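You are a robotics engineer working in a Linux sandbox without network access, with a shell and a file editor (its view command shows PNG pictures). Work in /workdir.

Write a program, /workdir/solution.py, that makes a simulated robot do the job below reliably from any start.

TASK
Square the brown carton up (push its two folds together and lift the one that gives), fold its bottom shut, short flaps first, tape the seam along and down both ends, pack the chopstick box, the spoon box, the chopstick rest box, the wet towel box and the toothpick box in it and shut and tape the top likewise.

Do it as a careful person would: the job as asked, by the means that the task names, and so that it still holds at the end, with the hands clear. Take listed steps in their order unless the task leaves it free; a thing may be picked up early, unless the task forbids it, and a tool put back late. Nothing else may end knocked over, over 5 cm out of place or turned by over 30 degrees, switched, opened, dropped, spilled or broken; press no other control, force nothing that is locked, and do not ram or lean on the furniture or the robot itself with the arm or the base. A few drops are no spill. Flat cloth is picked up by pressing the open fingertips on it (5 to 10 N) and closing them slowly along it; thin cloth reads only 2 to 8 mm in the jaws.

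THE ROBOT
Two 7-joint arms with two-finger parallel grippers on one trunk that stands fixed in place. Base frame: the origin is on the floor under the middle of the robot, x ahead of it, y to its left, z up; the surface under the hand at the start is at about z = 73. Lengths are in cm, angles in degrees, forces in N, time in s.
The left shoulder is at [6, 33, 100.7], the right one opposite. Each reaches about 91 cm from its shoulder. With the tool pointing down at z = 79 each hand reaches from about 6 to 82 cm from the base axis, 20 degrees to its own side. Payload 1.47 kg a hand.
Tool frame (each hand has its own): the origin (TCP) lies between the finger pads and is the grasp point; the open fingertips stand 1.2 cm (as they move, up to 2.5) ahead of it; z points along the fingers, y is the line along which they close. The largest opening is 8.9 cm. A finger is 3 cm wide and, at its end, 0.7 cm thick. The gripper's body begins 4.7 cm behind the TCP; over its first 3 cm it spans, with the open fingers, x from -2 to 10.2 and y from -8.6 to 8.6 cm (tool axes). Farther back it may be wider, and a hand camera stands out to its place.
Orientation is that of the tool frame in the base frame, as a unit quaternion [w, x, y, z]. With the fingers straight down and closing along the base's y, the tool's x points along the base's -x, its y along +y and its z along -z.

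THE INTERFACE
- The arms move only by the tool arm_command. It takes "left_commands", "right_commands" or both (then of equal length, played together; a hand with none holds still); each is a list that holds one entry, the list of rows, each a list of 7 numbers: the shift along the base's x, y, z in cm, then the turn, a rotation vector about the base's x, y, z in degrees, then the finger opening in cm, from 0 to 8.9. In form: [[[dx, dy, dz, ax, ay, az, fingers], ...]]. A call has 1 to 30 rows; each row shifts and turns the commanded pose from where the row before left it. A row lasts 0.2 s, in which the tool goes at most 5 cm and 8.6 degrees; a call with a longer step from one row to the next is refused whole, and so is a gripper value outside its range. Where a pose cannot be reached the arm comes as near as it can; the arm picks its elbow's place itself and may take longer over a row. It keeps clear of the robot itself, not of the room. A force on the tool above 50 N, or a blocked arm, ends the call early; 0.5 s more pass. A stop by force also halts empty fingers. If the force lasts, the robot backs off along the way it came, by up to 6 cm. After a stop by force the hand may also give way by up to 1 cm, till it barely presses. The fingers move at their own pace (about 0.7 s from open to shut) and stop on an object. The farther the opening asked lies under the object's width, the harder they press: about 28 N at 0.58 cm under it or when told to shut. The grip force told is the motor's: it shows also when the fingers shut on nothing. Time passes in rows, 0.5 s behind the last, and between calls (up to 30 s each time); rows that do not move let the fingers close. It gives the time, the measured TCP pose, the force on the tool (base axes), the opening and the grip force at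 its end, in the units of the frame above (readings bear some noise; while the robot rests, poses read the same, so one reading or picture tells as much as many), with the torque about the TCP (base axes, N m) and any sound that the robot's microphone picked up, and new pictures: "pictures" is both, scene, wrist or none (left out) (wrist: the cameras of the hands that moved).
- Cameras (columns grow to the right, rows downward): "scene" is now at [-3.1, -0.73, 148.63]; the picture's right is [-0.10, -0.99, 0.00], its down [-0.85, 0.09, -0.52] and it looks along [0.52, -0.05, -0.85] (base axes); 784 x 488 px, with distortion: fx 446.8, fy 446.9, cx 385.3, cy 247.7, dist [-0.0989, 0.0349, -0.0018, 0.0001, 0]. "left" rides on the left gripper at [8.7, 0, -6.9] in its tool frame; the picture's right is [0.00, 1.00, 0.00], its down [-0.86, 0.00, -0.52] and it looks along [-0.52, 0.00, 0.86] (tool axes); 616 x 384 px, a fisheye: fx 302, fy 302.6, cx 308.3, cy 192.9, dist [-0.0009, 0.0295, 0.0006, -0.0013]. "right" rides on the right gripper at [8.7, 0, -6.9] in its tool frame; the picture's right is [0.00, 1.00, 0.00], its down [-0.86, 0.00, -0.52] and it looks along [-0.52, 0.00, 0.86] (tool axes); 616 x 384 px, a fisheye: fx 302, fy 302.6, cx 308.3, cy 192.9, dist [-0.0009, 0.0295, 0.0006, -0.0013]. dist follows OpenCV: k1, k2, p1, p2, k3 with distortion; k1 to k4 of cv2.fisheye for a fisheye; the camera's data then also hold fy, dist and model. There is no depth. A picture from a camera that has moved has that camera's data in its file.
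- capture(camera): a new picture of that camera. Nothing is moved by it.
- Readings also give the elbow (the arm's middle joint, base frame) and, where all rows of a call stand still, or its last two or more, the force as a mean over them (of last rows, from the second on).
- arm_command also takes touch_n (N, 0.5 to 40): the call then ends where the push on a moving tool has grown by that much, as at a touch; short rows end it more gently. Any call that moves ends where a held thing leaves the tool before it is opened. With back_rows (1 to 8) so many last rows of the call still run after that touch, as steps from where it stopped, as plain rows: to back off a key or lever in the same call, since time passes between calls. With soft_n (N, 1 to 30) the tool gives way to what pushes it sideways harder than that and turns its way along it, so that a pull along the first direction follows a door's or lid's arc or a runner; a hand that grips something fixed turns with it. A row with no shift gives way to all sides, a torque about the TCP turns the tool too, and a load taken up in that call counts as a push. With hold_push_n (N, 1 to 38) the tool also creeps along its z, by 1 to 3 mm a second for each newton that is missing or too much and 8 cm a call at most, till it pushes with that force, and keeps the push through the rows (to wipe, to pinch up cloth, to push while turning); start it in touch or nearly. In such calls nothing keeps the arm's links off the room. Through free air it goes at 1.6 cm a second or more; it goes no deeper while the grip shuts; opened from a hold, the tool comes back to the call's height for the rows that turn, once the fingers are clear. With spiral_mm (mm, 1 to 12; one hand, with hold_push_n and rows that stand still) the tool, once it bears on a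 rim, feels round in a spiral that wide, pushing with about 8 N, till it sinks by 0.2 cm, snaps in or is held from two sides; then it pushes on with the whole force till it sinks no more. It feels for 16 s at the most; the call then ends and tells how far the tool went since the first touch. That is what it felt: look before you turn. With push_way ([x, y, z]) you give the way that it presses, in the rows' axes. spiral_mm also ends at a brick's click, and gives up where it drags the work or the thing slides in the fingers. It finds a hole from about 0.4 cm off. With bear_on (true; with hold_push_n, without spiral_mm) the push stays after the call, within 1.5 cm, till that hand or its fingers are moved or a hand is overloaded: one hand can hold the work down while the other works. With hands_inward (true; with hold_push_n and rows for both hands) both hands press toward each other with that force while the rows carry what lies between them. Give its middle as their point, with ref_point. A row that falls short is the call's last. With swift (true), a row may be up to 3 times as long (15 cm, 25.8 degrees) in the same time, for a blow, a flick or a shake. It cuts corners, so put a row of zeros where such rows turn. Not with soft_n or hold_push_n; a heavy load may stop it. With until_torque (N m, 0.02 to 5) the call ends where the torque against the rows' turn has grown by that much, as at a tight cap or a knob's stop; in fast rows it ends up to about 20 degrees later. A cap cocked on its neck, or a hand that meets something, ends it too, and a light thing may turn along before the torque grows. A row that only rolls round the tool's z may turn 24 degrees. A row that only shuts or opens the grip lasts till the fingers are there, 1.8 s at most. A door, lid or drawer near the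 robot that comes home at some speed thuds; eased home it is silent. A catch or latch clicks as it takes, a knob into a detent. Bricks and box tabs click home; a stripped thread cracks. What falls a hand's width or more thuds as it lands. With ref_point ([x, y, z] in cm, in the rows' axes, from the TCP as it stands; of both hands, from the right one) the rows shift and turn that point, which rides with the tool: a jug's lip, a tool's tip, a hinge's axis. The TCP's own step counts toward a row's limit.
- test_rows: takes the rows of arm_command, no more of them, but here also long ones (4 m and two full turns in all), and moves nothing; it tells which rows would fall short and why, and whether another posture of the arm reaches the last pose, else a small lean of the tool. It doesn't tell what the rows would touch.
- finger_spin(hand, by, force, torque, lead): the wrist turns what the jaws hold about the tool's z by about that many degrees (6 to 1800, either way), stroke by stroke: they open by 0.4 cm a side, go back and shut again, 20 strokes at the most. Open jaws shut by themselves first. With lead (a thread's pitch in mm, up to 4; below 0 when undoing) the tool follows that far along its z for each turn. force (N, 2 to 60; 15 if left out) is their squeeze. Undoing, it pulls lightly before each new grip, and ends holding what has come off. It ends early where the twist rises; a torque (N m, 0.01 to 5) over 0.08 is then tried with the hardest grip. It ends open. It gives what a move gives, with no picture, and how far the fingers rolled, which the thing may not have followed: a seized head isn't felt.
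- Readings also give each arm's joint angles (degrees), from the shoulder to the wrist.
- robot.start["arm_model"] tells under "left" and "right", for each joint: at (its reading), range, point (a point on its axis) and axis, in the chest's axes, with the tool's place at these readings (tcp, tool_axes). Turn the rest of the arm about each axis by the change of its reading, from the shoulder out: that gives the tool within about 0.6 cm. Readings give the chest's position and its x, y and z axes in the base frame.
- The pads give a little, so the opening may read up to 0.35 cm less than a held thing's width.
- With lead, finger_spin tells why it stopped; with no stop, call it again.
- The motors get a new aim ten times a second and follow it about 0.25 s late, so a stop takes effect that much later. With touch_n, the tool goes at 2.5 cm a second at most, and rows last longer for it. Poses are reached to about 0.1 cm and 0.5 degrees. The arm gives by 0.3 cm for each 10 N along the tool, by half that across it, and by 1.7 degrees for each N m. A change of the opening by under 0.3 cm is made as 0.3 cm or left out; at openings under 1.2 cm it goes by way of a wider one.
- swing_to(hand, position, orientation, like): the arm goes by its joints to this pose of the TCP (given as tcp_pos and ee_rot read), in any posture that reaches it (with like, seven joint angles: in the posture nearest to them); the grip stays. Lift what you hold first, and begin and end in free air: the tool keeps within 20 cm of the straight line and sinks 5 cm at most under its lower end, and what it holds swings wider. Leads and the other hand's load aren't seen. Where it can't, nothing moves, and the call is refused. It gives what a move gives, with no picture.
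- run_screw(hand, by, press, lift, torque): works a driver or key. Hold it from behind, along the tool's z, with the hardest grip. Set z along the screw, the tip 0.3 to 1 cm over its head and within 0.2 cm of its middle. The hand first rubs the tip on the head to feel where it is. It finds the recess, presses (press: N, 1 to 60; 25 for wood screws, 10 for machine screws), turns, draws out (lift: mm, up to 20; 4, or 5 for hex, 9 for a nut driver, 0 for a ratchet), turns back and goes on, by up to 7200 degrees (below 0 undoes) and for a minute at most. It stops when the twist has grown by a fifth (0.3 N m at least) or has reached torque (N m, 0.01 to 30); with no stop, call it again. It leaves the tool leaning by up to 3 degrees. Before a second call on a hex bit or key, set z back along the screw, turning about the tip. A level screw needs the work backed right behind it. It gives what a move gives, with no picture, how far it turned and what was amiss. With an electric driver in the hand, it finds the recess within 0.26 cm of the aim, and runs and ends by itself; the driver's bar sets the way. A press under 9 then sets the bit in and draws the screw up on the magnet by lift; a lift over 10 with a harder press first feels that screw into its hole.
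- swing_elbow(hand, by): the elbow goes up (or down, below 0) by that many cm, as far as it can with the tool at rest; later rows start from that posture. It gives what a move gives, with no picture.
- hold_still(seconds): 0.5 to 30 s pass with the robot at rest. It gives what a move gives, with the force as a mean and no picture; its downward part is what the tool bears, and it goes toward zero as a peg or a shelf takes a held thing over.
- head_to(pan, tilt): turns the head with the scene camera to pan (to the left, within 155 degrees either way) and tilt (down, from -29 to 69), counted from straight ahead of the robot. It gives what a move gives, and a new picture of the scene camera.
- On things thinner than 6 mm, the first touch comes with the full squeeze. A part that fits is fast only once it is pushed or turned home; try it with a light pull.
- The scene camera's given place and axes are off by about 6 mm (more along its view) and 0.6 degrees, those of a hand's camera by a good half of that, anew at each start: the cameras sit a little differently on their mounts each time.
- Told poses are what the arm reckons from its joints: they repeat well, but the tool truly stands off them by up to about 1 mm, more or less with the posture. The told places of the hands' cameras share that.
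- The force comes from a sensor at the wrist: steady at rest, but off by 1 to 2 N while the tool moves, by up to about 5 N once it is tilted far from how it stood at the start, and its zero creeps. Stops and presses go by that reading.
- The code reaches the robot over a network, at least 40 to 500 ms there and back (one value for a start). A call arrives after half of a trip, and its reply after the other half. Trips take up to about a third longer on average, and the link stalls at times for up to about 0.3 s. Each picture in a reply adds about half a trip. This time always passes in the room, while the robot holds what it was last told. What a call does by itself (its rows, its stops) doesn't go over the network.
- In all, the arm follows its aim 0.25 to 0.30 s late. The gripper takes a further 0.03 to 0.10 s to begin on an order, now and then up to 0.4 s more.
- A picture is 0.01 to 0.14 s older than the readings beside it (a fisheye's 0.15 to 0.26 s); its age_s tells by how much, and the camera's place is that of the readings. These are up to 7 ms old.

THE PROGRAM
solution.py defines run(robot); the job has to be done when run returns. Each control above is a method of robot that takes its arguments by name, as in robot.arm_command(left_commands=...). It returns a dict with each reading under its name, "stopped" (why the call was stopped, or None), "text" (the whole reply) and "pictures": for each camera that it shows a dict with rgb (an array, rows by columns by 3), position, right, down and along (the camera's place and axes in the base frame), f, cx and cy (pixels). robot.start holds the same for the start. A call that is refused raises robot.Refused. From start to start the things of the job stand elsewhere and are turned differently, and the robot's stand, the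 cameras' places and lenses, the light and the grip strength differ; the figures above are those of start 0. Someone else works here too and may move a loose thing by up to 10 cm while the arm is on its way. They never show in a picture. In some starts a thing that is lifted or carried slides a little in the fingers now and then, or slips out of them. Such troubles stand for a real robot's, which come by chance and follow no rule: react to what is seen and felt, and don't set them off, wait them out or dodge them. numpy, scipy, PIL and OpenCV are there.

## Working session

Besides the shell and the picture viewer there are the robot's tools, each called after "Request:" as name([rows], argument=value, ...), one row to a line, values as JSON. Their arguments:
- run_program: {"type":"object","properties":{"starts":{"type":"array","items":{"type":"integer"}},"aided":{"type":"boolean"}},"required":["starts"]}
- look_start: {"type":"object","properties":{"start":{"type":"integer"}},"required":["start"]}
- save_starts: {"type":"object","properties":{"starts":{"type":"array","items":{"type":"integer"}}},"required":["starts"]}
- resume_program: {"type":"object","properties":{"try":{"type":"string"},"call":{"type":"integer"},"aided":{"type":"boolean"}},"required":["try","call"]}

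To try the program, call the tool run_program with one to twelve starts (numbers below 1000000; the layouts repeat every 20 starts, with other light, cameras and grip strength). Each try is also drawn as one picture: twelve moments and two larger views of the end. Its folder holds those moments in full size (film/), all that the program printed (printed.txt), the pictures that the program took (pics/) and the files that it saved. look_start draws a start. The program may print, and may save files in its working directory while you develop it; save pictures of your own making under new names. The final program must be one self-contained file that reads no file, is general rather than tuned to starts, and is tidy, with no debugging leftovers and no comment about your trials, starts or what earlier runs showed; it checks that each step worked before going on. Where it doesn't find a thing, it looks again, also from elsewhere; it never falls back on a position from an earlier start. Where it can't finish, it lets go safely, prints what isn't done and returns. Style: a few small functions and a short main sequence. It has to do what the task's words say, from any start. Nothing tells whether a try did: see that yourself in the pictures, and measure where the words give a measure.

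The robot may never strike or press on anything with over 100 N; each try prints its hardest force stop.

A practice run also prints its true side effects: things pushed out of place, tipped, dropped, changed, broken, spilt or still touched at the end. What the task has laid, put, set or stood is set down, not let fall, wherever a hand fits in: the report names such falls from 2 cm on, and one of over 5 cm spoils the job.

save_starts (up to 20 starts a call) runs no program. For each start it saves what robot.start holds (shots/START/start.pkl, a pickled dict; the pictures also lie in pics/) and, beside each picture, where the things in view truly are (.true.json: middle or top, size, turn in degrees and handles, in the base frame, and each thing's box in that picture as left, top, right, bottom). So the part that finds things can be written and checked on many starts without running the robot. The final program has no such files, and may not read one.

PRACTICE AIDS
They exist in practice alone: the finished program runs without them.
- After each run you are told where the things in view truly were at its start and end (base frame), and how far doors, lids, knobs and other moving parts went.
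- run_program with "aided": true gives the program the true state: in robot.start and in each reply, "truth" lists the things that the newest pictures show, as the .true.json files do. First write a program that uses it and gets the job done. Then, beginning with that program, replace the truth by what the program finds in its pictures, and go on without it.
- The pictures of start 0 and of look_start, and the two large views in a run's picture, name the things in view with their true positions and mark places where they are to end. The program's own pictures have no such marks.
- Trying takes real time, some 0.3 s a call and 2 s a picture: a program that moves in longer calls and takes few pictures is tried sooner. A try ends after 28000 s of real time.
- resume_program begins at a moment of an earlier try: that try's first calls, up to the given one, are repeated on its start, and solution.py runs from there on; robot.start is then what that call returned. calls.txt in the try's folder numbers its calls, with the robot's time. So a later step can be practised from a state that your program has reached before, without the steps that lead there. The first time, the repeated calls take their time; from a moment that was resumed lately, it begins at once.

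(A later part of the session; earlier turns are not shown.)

Request:
run_program(starts=[0,1,4,8,13,19], aided=true)

```text
start 0: the program ran to its end; ended at 872 s after 389 calls; force stops 0; side effects: none; picture: runs/039_start0/film.png
truly, at the start (base frame, cm): brown carton middle [43.6, 10.6, 74.0], turned -90.0 degrees; chopstick box middle [47.3, -44.5, 75.3], turned 166.0 degrees; brown carton inside top [39.1, 10.6, 82.6], turned -90.0 degrees; spoon box middle [32.3, 33.6, 75.6], turned -88.0 degrees; chopstick rest box middle [40.3, 33.1, 75.3], turned -93.0 degrees; wet towel box middle [48.4, 36.8, 75.6], turned 74.0 degrees; toothpick box middle [59.9, 30.8, 75.4], turned -14.0 degrees; brown carton back bottom flap middle [34.2, -6.4, 75.0], turned to 0.0 degrees (shut 90.0, open 0.0); brown carton back wall middle [43.5, -6.4, 75.0], turned to 178.0 degrees (shut 90.0, open 0.0); teal prep board middle [44.1, 1.1, 73.4], turned -90.0 degrees; brown carton back top flap middle [52.9, -6.4, 75.0], turned to 0.0 degrees (shut 90.0, open 0.0); brown carton left wall middle [43.6, 14.1, 74.7], turned to 2.0 degrees (shut 90.0, open 0.0); brown carton left bottom flap middle [34.6, 14.1, 74.7], turned to 0.0 degrees (shut 90.0, open 0.0); brown carton front bottom flap middle [34.2, 10.6, 74.0], turned to 0.0 degrees (shut 90.0, open 0.0); brown carton left top flap middle [52.6, 14.1, 74.7], turned to 0.0 degrees (shut 90.0, open 0.0); red tape gun middle [43.9, -28.4, 76.7], turned 0.0 degrees
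truly, at the end (base frame, cm): brown carton middle [42.4, 0.2, 87.4], turned -91.0 degrees; chopstick box middle [47.2, -45.1, 75.3], turned 168.0 degrees; brown carton inside top [51.1, 0.1, 91.9], turned -91.0 degrees; spoon box middle [32.3, 33.6, 75.6], turned -88.0 degrees; chopstick rest box middle [40.3, 33.1, 75.3], turned -93.0 degrees; wet towel box middle [48.4, 36.8, 75.6], turned 74.0 degrees; toothpick box middle [59.9, 30.9, 75.4], turned -14.0 degrees; brown carton front bottom flap middle [45.8, 0.1, 95.2], turned to 52.0 degrees (shut 90.0, open 0.0); brown carton right bottom flap middle [51.1, -7.8, 92.3], turned to 87.4 degrees (shut 90.0, open 0.0); brown carton left bottom flap middle [51.2, 8.0, 92.3], turned to 87.4 degrees (shut 90.0, open 0.0); brown carton right wall middle [51.0, -12.1, 87.4], turned to 89.9 degrees (shut 90.0, open 0.0); brown carton left wall middle [51.2, 12.3, 87.4], turned to 89.9 degrees (shut 90.0, open 0.0); red tape gun middle [33.7, -29.2, 78.0], turned -10.0 degrees; brown carton back bottom flap middle [56.4, 0.0, 95.2], turned to 52.0 degrees (shut 90.0, open 0.0)
truly, parts that move: brown carton back bottom flap turns from 90 (shut) to 0 (open) degrees: 0 at the start, 0 to 90.3 on the way, 52 at the end; brown carton back wall turns from 90 (shut) to 0 (open) degrees: 178 at the start, 45 to 178 on the way, 90.1 at the end; brown carton back top flap turns from 90 (shut) to 0 (open) degrees: 0 at the start, 0 to 5.2 on the way, 1.8 at the end; brown carton left wall turns from 90 (shut) to 0 (open) degrees: 2 at the start, 2 to 135 on the way, 89.9 at the end; brown carton left bottom flap turns from 90 (shut) to 0 (open) degrees: 0 at the start, 0 to 97 on the way, 87.4 at the end; brown carton front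 bottom flap turns from 90 (shut) to 0 (open) degrees: 0 at the start, -0.8 to 90.3 on the way, 52 at the end; brown carton left top flap turns from 90 (shut) to 0 (open) degrees: 0 at the start, 0 to 0 on the way, 0 at the end; brown carton right top flap turns from 90 (shut) to 0 (open) degrees: -0 at the start, -0 to 0.4 on the way, 0.4 at the end

start 1: the program ran to its end; ended at 1452 s after 649 calls; force stops 3, the hardest at 109 N; side effects: pressed on the robot itself with the arm or base; picture: runs/039_start1/film.png
truly, at the start (base frame, cm): brown carton middle [65.5, 10.5, 74.0], turned -90.0 degrees; chopstick box middle [70.1, -44.4, 75.3], turned 146.0 degrees; brown carton inside top [61.0, 10.6, 82.6], turned -90.0 degrees; spoon box middle [54.4, 33.6, 75.6], turned -88.0 degrees; chopstick rest box middle [62.4, 33.0, 75.3], turned -93.0 degrees; wet towel box middle [70.4, 33.5, 75.6], turned -89.0 degrees; toothpick box middle [78.6, 37.1, 75.4], turned -168.0 degrees; brown carton back bottom flap middle [56.0, -6.4, 75.0], turned to 0.0 degrees (shut 90.0, open 0.0); brown carton right bottom flap middle [56.3, -9.9, 74.3], turned to -0.0 degrees (shut 90.0, open 0.0); brown carton back wall middle [65.3, -6.5, 75.0], turned to 178.0 degrees (shut 90.0, open 0.0); red tape gun middle [65.5, -28.5, 76.7], turned 0.0 degrees; teal prep board middle [65.9, 1.0, 73.4], turned -90.0 degrees; brown carton front bottom flap middle [56.1, 10.6, 74.0], turned to 0.0 degrees (shut 90.0, open 0.0); brown carton back top flap middle [74.7, -6.6, 75.0], turned to 0.0 degrees (shut 90.0, open 0.0); brown carton left bottom flap middle [56.5, 14.1, 74.7], turned to 0.0 degrees (shut 90.0, open 0.0); brown carton left wall middle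 [65.5, 14.0, 74.7], turned to 2.0 degrees (shut 90.0, open 0.0)
truly, at the end (base frame, cm): brown carton middle [53.2, -2.7, 87.4], turned -86.0 degrees; chopstick box middle [70.0, -44.5, 75.3], turned 152.0 degrees; brown carton inside top [61.8, -2.1, 91.9], turned -86.0 degrees; spoon box middle [54.4, 33.6, 75.6], turned -88.0 degrees; chopstick rest box middle [62.5, 34.4, 75.3], turned -95.0 degrees; wet towel box middle [70.4, 33.5, 75.6], turned -89.0 degrees; toothpick box middle [78.6, 37.1, 75.4], turned -168.0 degrees; brown carton front bottom flap middle [57.5, -2.4, 92.5], turned to 90.3 degrees (shut 90.0, open 0.0); brown carton right bottom flap middle [62.4, -10.0, 92.1], turned to 90.0 degrees (shut 90.0, open 0.0); brown carton back bottom flap middle [66.2, -1.8, 92.5], turned to 90.1 degrees (shut 90.0, open 0.0); brown carton left bottom flap middle [61.3, 5.7, 92.1], turned to 90.0 degrees (shut 90.0, open 0.0); brown carton right wall middle [62.7, -14.3, 87.4], turned to 89.9 degrees (shut 90.0, open 0.0); brown carton back wall middle [70.5, -1.5, 87.4], turned to 90.1 degrees (shut 90.0, open 0.0); brown carton left wall middle [61.0, 10.0, 87.4], turned to 89.9 degrees (shut 90.0, open 0.0); brown carton front top flap middle [53.3, -2.7, 78.1], turned to 1.0 degrees (shut 90.0, open 0.0); brown carton right top flap middle [62.7, -14.3, 78.5], turned to 0.3 degrees (shut 90.0, open 0.0)
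truly, parts that move: brown carton back bottom flap turns from 90 (shut) to 0 (open) degrees: 0 at the start, 0 to 90.3 on the way, 90.1 at the end; brown carton right bottom flap turns from 90 (shut) to 0 (open) degrees: -0 at the start, -0 to 96.2 on the way, 90 at the end; brown carton back wall turns from 90 (shut) to 0 (open) degrees: 178 at the start, 45 to 178 on the way, 90.1 at the end; brown carton front bottom flap turns from 90 (shut) to 0 (open) degrees: 0 at the start, -1.5 to 90.3 on the way, 90.3 at the end; brown carton back top flap turns from 90 (shut) to 0 (open) degrees: 0 at the start, -0.7 to 5.7 on the way, 1.8 at the end; brown carton left bottom flap turns from 90 (shut) to 0 (open) degrees: 0 at the start, 0 to 96.3 on the way, 90 at the end; brown carton left wall turns from 90 (shut) to 0 (open) degrees: 2 at the start, 2 to 135 on the way, 89.9 at the end; brown carton right wall turns from 90 (shut) to 0 (open) degrees: 2 at the start, 2 to 135 on the way, 89.9 at the end

start 4: the program ran to its end; ended at 810 s after 391 calls; force stops 1, the hardest at 50 N; side effects: none; picture: runs/039_start4/film.png
truly, at the start (base frame, cm): brown carton middle [43.2, 5.5, 74.0], turned -90.0 degrees; chopstick box middle [45.6, -46.4, 75.3], turned 6.0 degrees; brown carton inside top [38.8, 5.5, 82.6], turned -90.0 degrees; spoon box middle [31.1, 26.9, 75.6], turned 97.0 degrees; chopstick rest box middle [45.0, 27.1, 75.3], turned 90.0 degrees; wet towel box middle [48.6, 38.3, 75.6], turned 9.0 degrees; toothpick box middle [62.2, 33.0, 75.3], turned 132.0 degrees; brown carton back wall middle [43.2, -11.5, 75.0], turned to 178.0 degrees (shut 90.0, open 0.0); brown carton back top flap middle [52.6, -11.6,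 75.0], turned to 0.0 degrees (shut 90.0, open 0.0); teal prep board middle [43.7, -4.0, 73.4], turned -90.0 degrees; brown carton back bottom flap middle [33.8, -11.5, 75.0], turned to 0.0 degrees (shut 90.0, open 0.0); brown carton front top flap middle [52.6, 5.4, 74.0], turned to 0.0 degrees (shut 90.0, open 0.0); brown carton left wall middle [43.2, 9.0, 74.7], turned to 2.0 degrees (shut 90.0, open 0.0); brown carton left top flap middle [52.2, 8.9, 74.7], turned to 0.0 degrees (shut 90.0, open 0.0); brown carton front bottom flap middle [33.8, 5.5, 74.0], turned to 0.0 degrees (shut 90.0, open 0.0); brown carton left bottom flap middle [34.2, 9.0, 74.7], turned to 0.0 degrees (shut 90.0, open 0.0)
truly, at the end (base frame, cm): brown carton middle [44.3, 3.0, 87.4], turned -73.0 degrees; chopstick box middle [46.1, -46.0, 75.3], turned 6.0 degrees; brown carton inside top [52.6, 5.5, 91.9], turned -73.0 degrees; spoon box middle [31.1, 26.9, 75.6], turned 97.0 degrees; chopstick rest box middle [45.0, 27.2, 75.3], turned 90.0 degrees; wet towel box middle [48.6, 38.3, 75.6], turned 9.0 degrees; toothpick box middle [62.2, 33.0, 75.3], turned 132.0 degrees; brown carton left bottom flap middle [50.4, 13.0, 92.3], turned to 87.4 degrees (shut 90.0, open 0.0); brown carton front bottom flap middle [47.6, 3.9, 95.2], turned to 51.8 degrees (shut 90.0, open 0.0); brown carton left wall middle [49.1, 17.1, 87.4], turned to 89.9 degrees (shut 90.0, open 0.0); brown carton back bottom flap middle [57.7, 7.0, 95.2], turned to 51.8 degrees (shut 90.0, open 0.0); red tape gun middle [41.3, -35.2, 82.5], turned 1.0 degrees; brown carton right bottom flap middle [54.9, -2.1, 92.3], turned to 87.4 degrees (shut 90.0, open 0.0)
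truly, parts that move: brown carton back wall turns from 90 (shut) to 0 (open) degrees: 178 at the start, 45 to 178 on the way, 90.1 at the end; brown carton back top flap turns from 90 (shut) to 0 (open) degrees: 0 at the start, -0.7 to 5.5 on the way, -0.2 at the end; brown carton back bottom flap turns from 90 (shut) to 0 (open) degrees: 0 at the start, 0 to 90.3 on the way, 51.8 at the end; brown carton front top flap turns from 90 (shut) to 0 (open) degrees: 0 at the start, -0.6 to 4.1 on the way, 1.2 at the end; brown carton left wall turns from 90 (shut) to 0 (open) degrees: 2 at the start, 2 to 135 on the way, 89.9 at the end; brown carton left top flap turns from 90 (shut) to 0 (open) degrees: 0 at the start, 0 to 0 on the way, -0 at the end; brown carton front bottom flap turns from 90 (shut) to 0 (open) degrees: 0 at the start, -1.5 to 90.3 on the way, 51.8 at the end; brown carton left bottom flap turns from 90 (shut) to 0 (open) degrees: 0 at the start, 0 to 96.7 on the way, 87.4 at the end

start 8: the program ran to its end; ended at 539 s after 274 calls; force stops 2, the hardest at 65 N; side effects: none; picture: runs/039_start8/film.png
truly, at the start (base frame, cm): brown carton middle [37.9, 12.5, 74.0], turned -90.0 degrees; chopstick box middle [38.5, -39.0, 75.3], turned 0.0 degrees; brown carton inside top [33.4, 12.5, 82.6], turned -90.0 degrees; spoon box middle [26.5, 35.5, 75.6], turned -88.0 degrees; chopstick rest box middle [34.5, 35.0, 75.3], turned -93.0 degrees; wet towel box middle [42.5, 35.5, 75.6], turned -89.0 degrees; toothpick box middle [53.7, 29.0, 75.4], turned 80.0 degrees; brown carton back wall middle [37.9, -4.5, 75.0], turned to 178.0 degrees (shut 90.0, open 0.0); teal prep board middle [38.4, 3.0, 73.4], turned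 -90.0 degrees; brown carton back top flap middle [47.3, -4.5, 75.0], turned to 0.0 degrees (shut 90.0, open 0.0); brown carton back bottom flap middle [28.5, -4.5, 75.0], turned to 0.0 degrees (shut 90.0, open 0.0); brown carton left wall middle [37.9, 16.0, 74.7], turned to 2.0 degrees (shut 90.0, open 0.0); brown carton front top flap middle [47.3, 12.5, 74.0], turned to 0.0 degrees (shut 90.0, open 0.0); brown carton left top flap middle [46.9, 16.0, 74.7], turned to 0.0 degrees (shut 90.0, open 0.0); brown carton front bottom flap middle [28.5, 12.5, 74.0], turned to 0.0 degrees (shut 90.0, open 0.0); brown carton left bottom flap middle [28.9, 16.0, 74.7], turned to 0.0 degrees (shut 90.0, open 0.0)
truly, at the end (base frame, cm): brown carton middle [37.2, -0.2, 87.4], turned -90.0 degrees; chopstick box middle [38.5, -39.3, 75.3], turned -1.0 degrees; brown carton inside top [45.9, -0.2, 91.9], turned -90.0 degrees; spoon box middle [26.5, 35.5, 75.6], turned -88.0 degrees; chopstick rest box middle [34.5, 35.0, 75.3], turned -93.0 degrees; wet towel box middle [42.5, 35.5, 75.6], turned -89.0 degrees; toothpick box middle [53.8, 29.3, 75.4], turned 78.0 degrees; brown carton right bottom flap middle [45.9, -8.1, 92.1], turned to 89.7 degrees (shut 90.0, open 0.0); brown carton left bottom flap middle [45.9, 7.7, 92.1], turned to 89.7 degrees (shut 90.0, open 0.0); brown carton right wall middle [45.9, -12.4, 87.4], turned to 89.9 degrees (shut 90.0, open 0.0); brown carton front bottom flap middle [41.5, -0.2, 92.6], turned to 88.4 degrees (shut 90.0, open 0.0); brown carton left wall middle [46.0, 12.0, 87.4], turned to 89.9 degrees (shut 90.0, open 0.0); brown carton back bottom flap middle [50.3, -0.2, 92.6], turned to 89.1 degrees (shut 90.0, open 0.0);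 red tape gun middle [43.4, -33.9, 77.9], turned 96.0 degrees; brown carton right top flap middle [45.9, -12.4, 78.4], turned to 0.0 degrees (shut 90.0, open 0.0)
truly, parts that move: brown carton back wall turns from 90 (shut) to 0 (open) degrees: 178 at the start, 45 to 178 on the way, 90.1 at the end; brown carton back top flap turns from 90 (shut) to 0 (open) degrees: 0 at the start, -0.1 to 5.8 on the way, 0.9 at the end; brown carton back bottom flap turns from 90 (shut) to 0 (open) degrees: 0 at the start, 0 to 90.3 on the way, 89.1 at the end; brown carton left wall turns from 90 (shut) to 0 (open) degrees: 2 at the start, 2 to 135 on the way, 89.9 at the end; brown carton front top flap turns from 90 (shut) to 0 (open) degrees: 0 at the start, -0.4 to 13.7 on the way, 5.7 at the end; brown carton left top flap turns from 90 (shut) to 0 (open) degrees: 0 at the start, 0 to 0 on the way, 0 at the end; brown carton front bottom flap turns from 90 (shut) to 0 (open) degrees: 0 at the start, -1.4 to 90.3 on the way, 88.4 at the end; brown carton left bottom flap turns from 90 (shut) to 0 (open) degrees: 0 at the start, 0 to 98.7 on the way, 89.7 at the end

start 13: the program ran to its end; ended at 1163 s after 627 calls; force stops 1, the hardest at 72 N; side effects: ware gun is still touched; picture: runs/039_start13/film.png
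truly, at the start (base frame, cm): brown carton middle [44.8, -2.4, 74.0], turned -91.0 degrees; chopstick box middle [38.2, -56.0, 75.3], turned -15.0 degrees; brown carton inside top [40.3, -2.3, 82.6], turned -91.0 degrees; spoon box middle [33.7, 20.8, 75.6], turned -89.0 degrees; chopstick rest box middle [42.5, 16.8, 75.3], turned 97.0 degrees; wet towel box middle [49.7, 20.6, 75.6], turned -90.0 degrees; toothpick box middle [58.8, 13.8, 75.4], turned 36.0 degrees; brown carton back wall middle [44.6, -19.3, 75.0], turned to 178.0 degrees (shut 90.0, open 0.0); brown carton back bottom flap middle [35.2, -19.2, 75.0], turned to 0.0 degrees (shut 90.0, open 0.0); brown carton back top flap middle [53.9, -19.5, 75.0], turned to 0.0 degrees (shut 90.0, open 0.0); teal prep board middle [45.2, -11.9, 73.4], turned -91.0 degrees; brown carton front bottom flap middle [35.4, -2.2, 74.0], turned to 0.0 degrees (shut 90.0, open 0.0); red tape gun middle [44.6, -41.3, 76.7], turned -1.0 degrees; brown carton left wall middle [44.8, 1.2, 74.7], turned to 2.0 degrees (shut 90.0, open 0.0); brown carton left bottom flap middle [35.8, 1.3, 74.7], turned to 0.0 degrees (shut 90.0, open 0.0); brown carton front top flap middle [54.1, -2.5, 74.0], turned to 0.0 degrees (shut 90.0, open 0.0)
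truly, at the end (base frame, cm): brown carton middle [47.7, -4.8, 87.6], turned -91.0 degrees; chopstick box middle [38.2, -56.0, 75.3], turned -15.0 degrees; brown carton inside top [56.6, -5.0, 91.7], turned -91.0 degrees; spoon box middle [33.8, 20.8, 75.6], turned -89.0 degrees; chopstick rest box middle [42.8, 19.4, 75.3], turned 94.0 degrees; wet towel box middle [49.7, 20.6, 75.6], turned -90.0 degrees; toothpick box middle [58.9, 14.5, 75.4], turned 32.0 degrees; brown carton front bottom flap middle [52.2, -4.9, 92.4], turned to 90.3 degrees (shut 90.0, open 0.0); brown carton right bottom flap middle [56.5, -12.9, 91.8], turned to 90.0 degrees (shut 90.0, open 0.0); brown carton back bottom flap middle [61.0, -5.1, 92.1], turned to 90.2 degrees (shut 90.0, open 0.0); brown carton left bottom flap middle [56.7, 2.8, 92.0], turned to 90.0 degrees (shut 90.0, open 0.0); brown carton right wall middle [56.2, -17.2, 87.1], turned to 89.6 degrees (shut 90.0, open 0.0); brown carton back wall middle [65.1, -5.1, 86.9], turned to 90.4 degrees (shut 90.0, open 0.0); brown carton left wall middle [56.6, 7.2, 87.3], turned to 89.6 degrees (shut 90.0, open 0.0); red tape gun middle [23.9, -3.3, 76.1], turned 141.0 degrees; brown carton right top flap middle [55.9, -16.0, 78.2], turned to 14.0 degrees (shut 90.0, open 0.0)
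truly, parts that move: brown carton back wall turns from 90 (shut) to 0 (open) degrees: 178 at the start, 45 to 178 on the way, 90.4 at the end; brown carton back bottom flap turns from 90 (shut) to 0 (open) degrees: 0 at the start, 0 to 90.3 on the way, 90.2 at the end; brown carton back top flap turns from 90 (shut) to 0 (open) degrees: 0 at the start, -0.9 to 5.4 on the way, -0.7 at the end; brown carton front bottom flap turns from 90 (shut) to 0 (open) degrees: 0 at the start, -1.4 to 90.3 on the way, 90.3 at the end; brown carton left wall turns from 90 (shut) to 0 (open) degrees: 2 at the start, 2 to 135 on the way, 89.6 at the end; brown carton left bottom flap turns from 90 (shut) to 0 (open) degrees: 0 at the start, 0 to 97.5 on the way, 90 at the end; brown carton front top flap turns from 90 (shut) to 0 (open) degrees: 0 at the start, -1.7 to 3.7 on the way, 0.5 at the end; brown carton right wall turns from 90 (shut) to 0 (open) degrees: 2 at the start, 2 to 93.6 on the way, 89.6 at the end

start 19: the program ran to its end; ended at 1182 s after 670 calls; force stops 0; side effects: none; picture: runs/039_start19/film.png
truly, at the start (base frame, cm): brown carton middle [40.1, -3.6, 74.0], turned -90.0 degrees; chopstick box middle [50.4, -51.7, 75.3], turned -10.0 degrees; brown carton inside top [35.6, -3.6, 82.6], turned -90.0 degrees; spoon box middle [28.7, 21.8, 75.6], turned -88.0 degrees; chopstick rest box middle [36.7, 21.3, 75.3], turned -93.0 degrees; wet towel box middle [44.7, 21.8, 75.6], turned -89.0 degrees; toothpick box middle [57.4, 15.8, 75.4], turned -79.0 degrees; brown carton back wall middle [40.0, -20.6, 75.0], turned to 178.0 degrees (shut 90.0, open 0.0); brown carton back top flap middle [49.3, -20.7, 75.0], turned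 to 0.0 degrees (shut 90.0, open 0.0); teal prep board middle [40.4, -10.7, 73.4], turned -90.0 degrees; brown carton front top flap middle [49.4, -3.7, 74.0], turned to 0.0 degrees (shut 90.0, open 0.0); brown carton left wall middle [40.1, -0.1, 74.7], turned to 2.0 degrees (shut 90.0, open 0.0); brown carton left top flap middle [49.1, -0.2, 74.7], turned to 0.0 degrees (shut 90.0, open 0.0); brown carton back bottom flap middle [30.6, -20.6, 75.0], turned to 0.0 degrees (shut 90.0, open 0.0); brown carton front bottom flap middle [30.7, -3.6, 74.0], turned to 0.0 degrees (shut 90.0, open 0.0); brown carton left bottom flap middle [31.1, -0.1, 74.7], turned to 0.0 degrees (shut 90.0, open 0.0)
truly, at the end (base frame, cm): brown carton middle [51.0, -0.2, 86.8], turned -1.0 degrees; chopstick box middle [47.5, -56.1, 75.3], turned 0.0 degrees; brown carton inside top [60.1, 3.3, 86.0], turned -1.0 degrees; spoon box middle [28.7, 21.8, 75.6], turned -88.0 degrees; chopstick rest box middle [36.7, 21.3, 75.3], turned -93.0 degrees; wet towel box middle [44.7, 21.8, 75.6], turned -89.0 degrees; toothpick box middle [59.6, 16.1, 75.2], turned -61.0 degrees; brown carton right top flap middle [59.6, -9.6, 96.2], turned to 29.4 degrees (shut 90.0, open 0.0); brown carton front top flap middle [49.9, -9.5, 86.9], turned to -1.1 degrees (shut 90.0, open 0.0); brown carton right wall middle [60.8, -1.2, 98.2], turned to 89.5 degrees (shut 90.0, open 0.0); brown carton front bottom flap middle [55.2, 7.2, 86.4], turned to 50.4 degrees (shut 90.0, open 0.0)
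truly, parts that move: brown carton back wall turns from 90 (shut) to 0 (open) degrees: 178 at the start, 45 to 178 on the way, 90.5 at the end; brown carton back top flap turns from 90 (shut) to 0 (open) degrees: 0 at the start, -0.8 to 4.4 on the way, 0.3 at the end; brown carton front top flap turns from 90 (shut) to 0 (open) degrees: 0 at the start, -8.6 to 4.1 on the way, -1.1 at the end; brown carton left wall turns from 90 (shut) to 0 (open) degrees: 2 at the start, 2 to 135 on the way, 89.5 at the end; brown carton left top flap turns from 90 (shut) to 0 (open) degrees: 0 at the start, -1 to 7.5 on the way, 3.1 at the end; brown carton back bottom flap turns from 90 (shut) to 0 (open) degrees: 0 at the start, 0 to 90.3 on the way, 41.5 at the end; brown carton front bottom flap turns from 90 (shut) to 0 (open) degrees: 0 at the start, -1.6 to 90.3 on the way, 50.4 at the end; brown carton left bottom flap turns from 90 (shut) to 0 (open) degrees: 0 at the start, 0 to 97.3 on the way, 87.7 at the end
```

```bash
cd /workdir; for s in 0 1 4; do echo "=== $s"; grep -v -E '^ *$|both|squeeze|swing|board |press|find |survey|bare|inspect|angles|roll |left hand\): the held|[0-9] grip |experiment' runs/039_start$s/printed.txt | awk '/ spot /{c++} c>=3 || /DROP/' | sed -E 's/ T \[.*//; s/ l\[.*w[0-9.]+ r\[/ r[/' | cut -c1-125 | head -70; done
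```

```text
=== 0
      DROP 2
  326 spot 0.75 on reel and handle [ 70.5 -29.   73.8] 152 truth None
  337 spot 0.95 on reel and handle [ 70.5 -29.   73.8] 152 truth None
  349 spot 1.01 on reel and handle [ 70.5 -29.   73.8] 152 truth None
      moved red tape gun [55.3, -29.6, 93.4] [68.2, -27.9, 78.0] 153.0 88
  370 gun [-6.5  0.2 -0.3] 88
  383 gun [-6.9  0.   2.7] 91
      moved red tape gun [42.7, -28.3, 89.5] [42.6, -28.3, 80.2] 30.0 90
  389 shifted 6.16 r[ 36.8 -31.8  83.2]F[ 0  0 -3]w3.4
      moved red tape gun [42.6, -28.3, 80.2] [40.6, -29.8, 78.7] 32.0 90
  396 spot 0.98 on reel and handle [ 36.  -32.   73.8] 32 truth ([40.6, -29.8, 78.7], 32.0, 90)
  410 spot 1.06 on reel and handle [ 37.  -32.   73.8] 32 truth ([40.6, -29.8, 78.7], 32.0, 90)
  424 spot 0.98 on reel and handle [ 37.5 -31.5  73.8] 32 truth ([40.6, -29.8, 78.7], 32.0, 90)
  442 gun [7.3 0.1 1.4] 90
      moved red tape gun [40.6, -29.7, 78.7] [43.3, -28.8, 80.7] 1.0 45
  446 gun [7.2 0.  1.4] 45
      moved red tape gun [43.3, -28.8, 80.7] [43.3, -28.8, 78.9] 2.0 45
  449 shifted 0.39 r[ 36.2 -30.4  78.2]F[ 1  0 -2]w3.4
  457 spot 0.91 on its back [ 39.  -31.5  73.8] -4 truth None
      moved red tape gun [43.3, -28.8, 78.9] [43.5, -30.4, 76.7] -4.0 0
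  510 gun [ 3.7 -1.7  0. ] 0
  523 gun [ 3.8 -1.7  0. ] 65
      DROP 3
  527 gun [ 3.7 -1.8  0.1] 89
  533 gun None None
      moved red tape gun [51.1, -28.2, 97.6] [50.8, -36.1, 79.1] 87.0 90
  538 spot 0.58 on reel and nose [ 43.5 -30.5  73.8] -28 truth ([50.8, -36.1, 79.1], 87.0, 90)
  550 spot 0.51 on reel and handle [ 50.5 -40.   73.8] 84 truth ([50.8, -36.1, 79.1], 87.0, 90)
  564 spot 0.62 on reel and handle [ 50.5 -41.   73.8] 88 truth None
  586 gun [8.8 0.1 2.9] 90
  596 gun [ 4.6 -0.1  9.2] 90
  600 shifted 12.56 r[ 36.1 -30.1  89.6]F[ 0  0 -3]w3.4
      moved red tape gun [43.2, -30.0, 82.2] [33.5, -30.5, 77.9] -1.0 90
  606 spot 0.8 on reel and handle [ 28.5 -29.5  73.8] -8 truth ([33.5, -30.5, 77.9], -1.0, 90)
  614 spot 0.71 on reel and handle [ 30.  -29.5  73.8] -8 truth ([33.5, -30.5, 77.9], -1.0, 90)
  625 spot 0.58 on reel and handle [ 32.  -30.   73.8] -8 truth ([33.5, -30.5, 77.9], -1.0, 90)
  625 REFUSED
  646 SHORT [ 28.2 -29.5  78. ] 9.017501165128271 0.48165909618116637 [70.6, -116.1, -52.3, 181.3, -69.4, 111.2, 72.6] t: 646
left_tcp_pos: [29.94, 22.8, 119.33]
left_ee_rot: [0.153, 0.694, 0.687, -0.154]
left_contact_force: [0.2, -0.7, -0.5]
left_torque: [0.08, 0.02, -0.02]
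left_width: 7.96
left_finger_force: 0.0
left_elbow: [-9.1, 32.41, 126.3]
right_tcp_pos: [25.7, -29.03, 86.68]
right_ee_rot: [0.009, 0.987, -0.067, 0.144]
right_contact_force: [-
seal: the right hand fell short of its aim
  649 spot 0.77 on reel and handle [ 29.  -29.5  73.8] -8 truth ([33.5, -30.5, 77.9], -1.0, 90)
  659 spot 0.49 on reel and handle [ 31.5 -30.   73.8] -8 truth ([33.5, -30.5, 77.9], -1.0, 90)
  670 spot 0.57 on reel and handle [ 31.5 -30.5  73.8] -4 truth ([33.5, -30.5, 77.9], -1.0, 90)
seal: the handle is not in the jaws
  698 spot 0.81 on reel and handle [ 28.5 -29.   73.8] -8 truth ([33.5, -30.1, 77.9], -5.0, 90)
  711 spot 0.73 on reel and handle [ 29.  -29.   73.8] -8 truth ([33.5, -30.1, 77.9], -5.0, 90)
  724 spot 0.69 on reel and handle [ 29.5 -29.5  73.8] -8 truth ([33.5, -30.1, 77.9], -5.0, 90)
  737 SHORT [ 21.9 -28.4  90.5] 6.61317827406432 0.23246752294812822 [-44.2, -57.0, 29.0, 153.2, -148.5, -65.5, 154.4] t: 736
left_tcp_pos: [29.94, 22.79, 119.32]
left_ee_rot: [0.152, 0.694, 0.686, -0.155]
left_contact_force: [0.0, -0.7, -0.5]
left_torque: [0.06, -0.02, -0.01]
left_width: 7.96
left_finger_force: 0.0
left_elbow: [-9.1, 32.39, 126.3]
right_tcp_pos: [24.52, -28.19, 96.55]
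right_ee_rot: [0.012, 0.987, -0.068, 0.147]
right_contact_force:
seal: the right hand fell short of its aim
  739 spot 0.8 on reel and handle [ 28.5 -29.   73.8] -8 truth ([33.5, -30.1, 77.9], -5.0, 90)
  749 spot 0.73 on reel and handle [ 29.  -29.   73.8] -8 truth ([33.5, -30.1, 77.9], -5.0, 90)
=== 1
      DROP 3
  366 spot 0.83 upside down [ 52.  -38.   73.8] 124 truth None
      moved red tape gun [59.4, -28.8, 97.6] [50.8, -34.5, 76.5] 125.0 175
  377 spot 0.89 upside down [ 51.5 -38.   73.8] 124 truth ([50.8, -34.5, 76.5], 125.0, 175)
  392 spot 0.74 upside down [ 51.5 -38.5  73.8] 124 truth None
  412 gun [7.7 1.8 0.5] 175
  424 gun [7.7 1.7 0.5] 176
      moved red tape gun [65.5, -29.7, 93.3] [65.4, -29.8, 76.5] 30.0 176
  435 shifted 1.3 r[ 57.8 -32.2  77.1]F[-1  0 -2]w2.2
  442 spot 0.86 upside down [ 61.5 -29.   73.8] 28 truth None
  452 spot 0.85 upside down [ 61.5 -29.5  73.8] 28 truth None
  465 spot 0.65 upside down [ 61.5 -29.5  73.8] 28 truth None
  484 gun [6.9 1.8 2.8] 176
  493 gun [7.  1.8 2.9] 88
  497 shifted 0.49 r[ 58.8 -30.3  89.2]F[-1  0 -4]w2.2
  504 spot 0.5 on reel and nose [ 53.  -30.   73.8] 0 truth None
  516 spot 0.44 on reel and nose [ 62.  -29.5  73.8] 0 truth None
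  530 spot 0.47 on reel and nose [ 62.  -30.   73.8] 0 truth None
  551 gun [ 3.4 -0.1  7.2] 90
  556 gun [3.5 0.1 7.2] 45
  559 shifted 0.61 r[ 58.1 -29.6  86.7]F[-1  0 -3]w3.4
  566 spot 0.92 on its back [ 58.  -30.   73.8] -8 truth None
      moved red tape gun [64.2, -28.6, 81.6] [61.7, -29.8, 76.7] -9.0 0
  643 gun [ 3.9 -1.7  0. ] 0
  656 gun [ 3.8 -1.7  0. ] 64
      DROP 3
  660 gun [ 3.8 -1.6  0. ] 89
  666 gun None None
      moved red tape gun [60.6, -28.5, 97.4] [61.5, -35.3, 78.9] 90.0 90
  672 spot 0.62 on reel and handle [ 65.5 -37.5  73.8] 128 truth None
  684 spot 0.78 on reel and handle [ 61.5 -38.5  73.8] 88 truth None
  696 spot 0.84 on reel and handle [ 61.  -39.5  73.8] 88 truth None
  717 gun [8.  0.  2.8] 90
  728 gun [8.2 0.1 2.8] 89
      moved red tape gun [66.1, -30.2, 92.3] [66.1, -30.2, 78.8] 0.0 89
  737 shifted 1.93 r[ 57.5 -30.2  79. ]F[-1  0 -3]w3.4
  745 spot 1.01 on reel and handle [ 61.5 -29.   73.8] 0 truth None
  755 spot 1.05 on reel and handle [ 62.  -29.5  73.8] 0 truth None
  766 spot 1.09 on reel and handle [ 61.5 -30.   73.8] 0 truth None
  785 gun [ 8.5 -0.   1.8] 90
      moved red tape gun [66.1, -30.0, 78.7] [66.0, -28.6, 80.7] 2.0 45
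  789 gun [ 8.4 -0.   1.8] 45
      moved red tape gun [66.0, -28.6, 80.7] [65.9, -28.5, 78.9] 2.0 45
  792 shifted 0.51 r[ 57.5 -30.4  78.3]F[-1  0 -2]w3.4
  800 spot 0.86 on its back [ 62.  -32.   73.8] -4 truth None
      moved red tape gun [65.9, -28.5, 78.9] [66.1, -31.9, 76.7] -6.0 0
  879 gun [ 3.8 -1.7  0.1] 0
  892 gun [ 3.8 -1.7  0.1] 65
      DROP 1
  894 gun [ 3.7 -1.7  0.1] 65
      moved red tape gun [65.4, -30.0, 92.3] [75.8, -33.1, 78.5] 153.0 90
  900 gun [12.  -1.1 15.5] 90
  906 spot 0.62 on reel and handle [ 79.  -34.   73.8] 152 truth None
  919 spot 0.77 on reel and handle [ 79.  -34.   73.8] 152 truth None
  934 spot 0.88 on reel and handle [ 79.  -34.5  73.8] 152 truth None
  956 gun [-6.7  0.1 -3. ] 90
  969 gun [-8.1 -0.   0.1] 90
      moved red tape gun [64.9, -28.1, 89.6] [64.8, -28.1, 80.0] 30.0 90
  975 shifted 5.92 r[ 58.2 -31.9  83. ]F[-1  0 -4]w3.4
  984 spot 0.97 on reel and handle [ 59.  -30.   73.8] 28 truth None
  997 spot 1.0 on reel and handle [ 60.  -30.5  73.8] 28 truth None
 1009 spot 1.07 on reel and handle [ 59.  -31.   73.8] 28 truth None
      moved red tape gun [64.8, -28.1, 80.0] [62.9, -29.0, 78.7] 28.0 90
 1028 gun [ 8.1 -0.   1.7] 90
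      moved red tape gun [62.9, -29.0, 78.7] [65.7, -28.6, 80.6] 2.0 45
 1032 gun [8.  0.2 1.7] 45
      moved red tape gun [65.7, -28.6, 80.6] [65.7, -28.6, 78.8] 2.0 45
 1034 shifted 0.49 r[ 57.7 -30.6  78.3]F[-1  0 -2]w3.4
 1042 spot 0.87 on its back [ 62.  -32.5  73.8] -8 truth None
      moved red tape gun [65.7, -28.6, 78.8] [65.9, -32.1, 76.7] -7.0 0
=== 4
      DROP 2
  291 spot 0.5 upside down [ 52.5 -18.   73.8] 104 truth None
  299 spot 0.54 on its back [ 54.  -21.   73.8] 96 truth None
  311 spot 0.56 on its back [ 53.5 -21.   73.8] 92 truth None
      moved red tape gun [54.3, -23.3, 85.3] [51.5, -16.8, 76.7] 92.0 0
  329 gun [ 8.3 -1.8  0.1] 0
  341 gun [ 7.9 -1.7  5. ] 38
  344 shifted 13.87 r[ 35.4 -35.2  89.7]F[ 0  1 -4]w2.2
  351 spot 0.84 on its back [ 35.5 -44.   73.8] 16 truth None
      moved red tape gun [43.3, -33.5, 84.8] [38.7, -41.1, 76.7] 17.0 0
  365 gun [ 7.9 -1.8  0.2] 0
  374 gun [ 8.1 -1.8  0.7] 3
      moved red tape gun [43.4, -33.3, 93.2] [43.3, -33.4, 76.7] 0.0 0
  384 shifted 1.12 r[ 35.3 -35.2  76.9]F[-1  0 -1]w2.2
  390 spot 0.9 on its back [ 39.5 -35.5  73.8] 0 truth None
  442 gun [ 3.7 -1.7  0.1] 0
  454 gun [ 3.7 -1.8  0.1] 65
      DROP 3
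  457 gun [ 3.7 -1.7  0.1] 84
  463 gun None None
  467 spot 0.6 on reel and nose [ 56.  -21.   73.8] 72 truth ([55.3, -18.3, 82.5], 72.0, 90)
  479 spot 0.74 on reel and nose [ 55.  -20.   73.8] 76 truth None
  488 spot 0.8 on reel and nose [ 55.  -20.5  73.8] 72 truth None
  507 gun [ 4.9 -0.1  7.2] 90
  516 gun [ 4.5 -0.   8. ] 90
  520 shifted 1.59 r[ 36.5 -35.2  90.3]F[ 0  0 -1]w3.4
  526 spot 0.57 on reel and nose [ 40.  -29.5  73.8] -24 truth ([41.3, -35.2, 82.5], 1.0, 90)
  532 spot 0.36 on reel and handle [ 49.  -41.   73.8] 144 truth ([41.3, -35.2, 82.5], 1.0, 90)
  541 spot 0.33 on reel and handle [ 50.  -40.   73.8] 132 truth ([41.3, -35.2, 82.5], 1.0, 90)
seal: the handle is not in the jaws
  562 STOP stopped in row 3 (right hand): the held thing left the tool; the commanded pose is now the
  566 spot 0.57 on reel and nose [ 39.5 -29.5  73.8] -24 truth ([41.3, -35.2, 82.5], 1.0, 90)
  578 spot 0.38 on reel and handle [ 49.  -41.5  73.8] 144 truth ([41.3, -35.2, 82.5], 1.0, 90)
  589 spot 0.35 on reel and handle [ 50.  -40.5  73.8] 136 truth ([41.3, -35.2, 82.5], 1.0, 90)
seal: the handle is not in the jaws
  612 STOP stopped in row 3 (right hand): the held thing left the tool; the commanded pose is now the
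  616 spot 0.56 on reel and nose [ 40.  -29.5  73.8] -24 truth ([41.3, -35.2, 82.5], 1.0, 90)
  626 spot 0.36 on reel and handle [ 49.  -41.   73.8] 144 truth ([41.3, -35.2, 82.5], 1.0, 90)
  638 spot 0.33 on reel and handle [ 50.  -40.5  73.8] 136 truth ([41.3, -35.2, 82.5], 1.0, 90)
  658 STOP stopped in row 1 (right hand): the force on the tool passed its limit at 50 N (the reading
seal: stopped in row 1 (right hand): the force on the tool passed its limit at 50 N (the readings are from after the stop); t
  663 spot 0.56 on reel and nose [ 40.  -29.5  73.8] -24 truth ([41.3, -35.2, 82.5], 1.0, 90)
  674 spot 0.48 on reel and nose [ 40.  -34.5  73.8] 0 truth ([41.3, -35.2, 82.5], 1.0, 90)
  686 spot 0.35 on reel and handle [ 49.5 -40.5  73.8] 136 truth ([41.3, -35.2, 82.5], 1.0, 90)
seal: the handle is not in the jaws
  709 STOP stopped in row 3 (right hand): the held thing left the tool; the commanded pose is now the
  713 spot 0.56 on reel and nose [ 39.5 -29.5  73.8] -24 truth ([41.3, -35.2, 82.5], 1.0, 90)
  723 spot 0.42 on reel and handle [ 49.5 -40.5  73.8] 144 truth ([41.3, -35.2, 82.5], 1.0, 90)
  733 spot 0.39 on reel and handle [ 49.5 -40.5  73.8] 144 truth ([41.3, -35.2, 82.5], 1.0, 90)
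seal: the handle is not in the jaws
  755 STOP stopped in row 2 (right hand): the held thing left the tool; the commanded pose is now the
  759 spot 0.56 on reel and nose [ 39.5 -29.5  73.8] -24 truth ([41.3, -35.2, 82.5], 1.0, 90)
  772 spot 0.42 on reel and handle [ 49.5 -41.   73.8] 144 truth ([41.3, -35.2, 82.5], 1.0, 90)
  784 spot 0.37 on reel and handle [ 49.5 -41.   73.8] 144 truth ([41.3, -35.2, 82.5], 1.0, 90)
seal: the handle is not in the jaws
  806 STOP stopped in row 3 (right hand): the held thing left the tool; the commanded pose is now the
Stopped, as seal failed 8 times. Not done: taping the bottom
```

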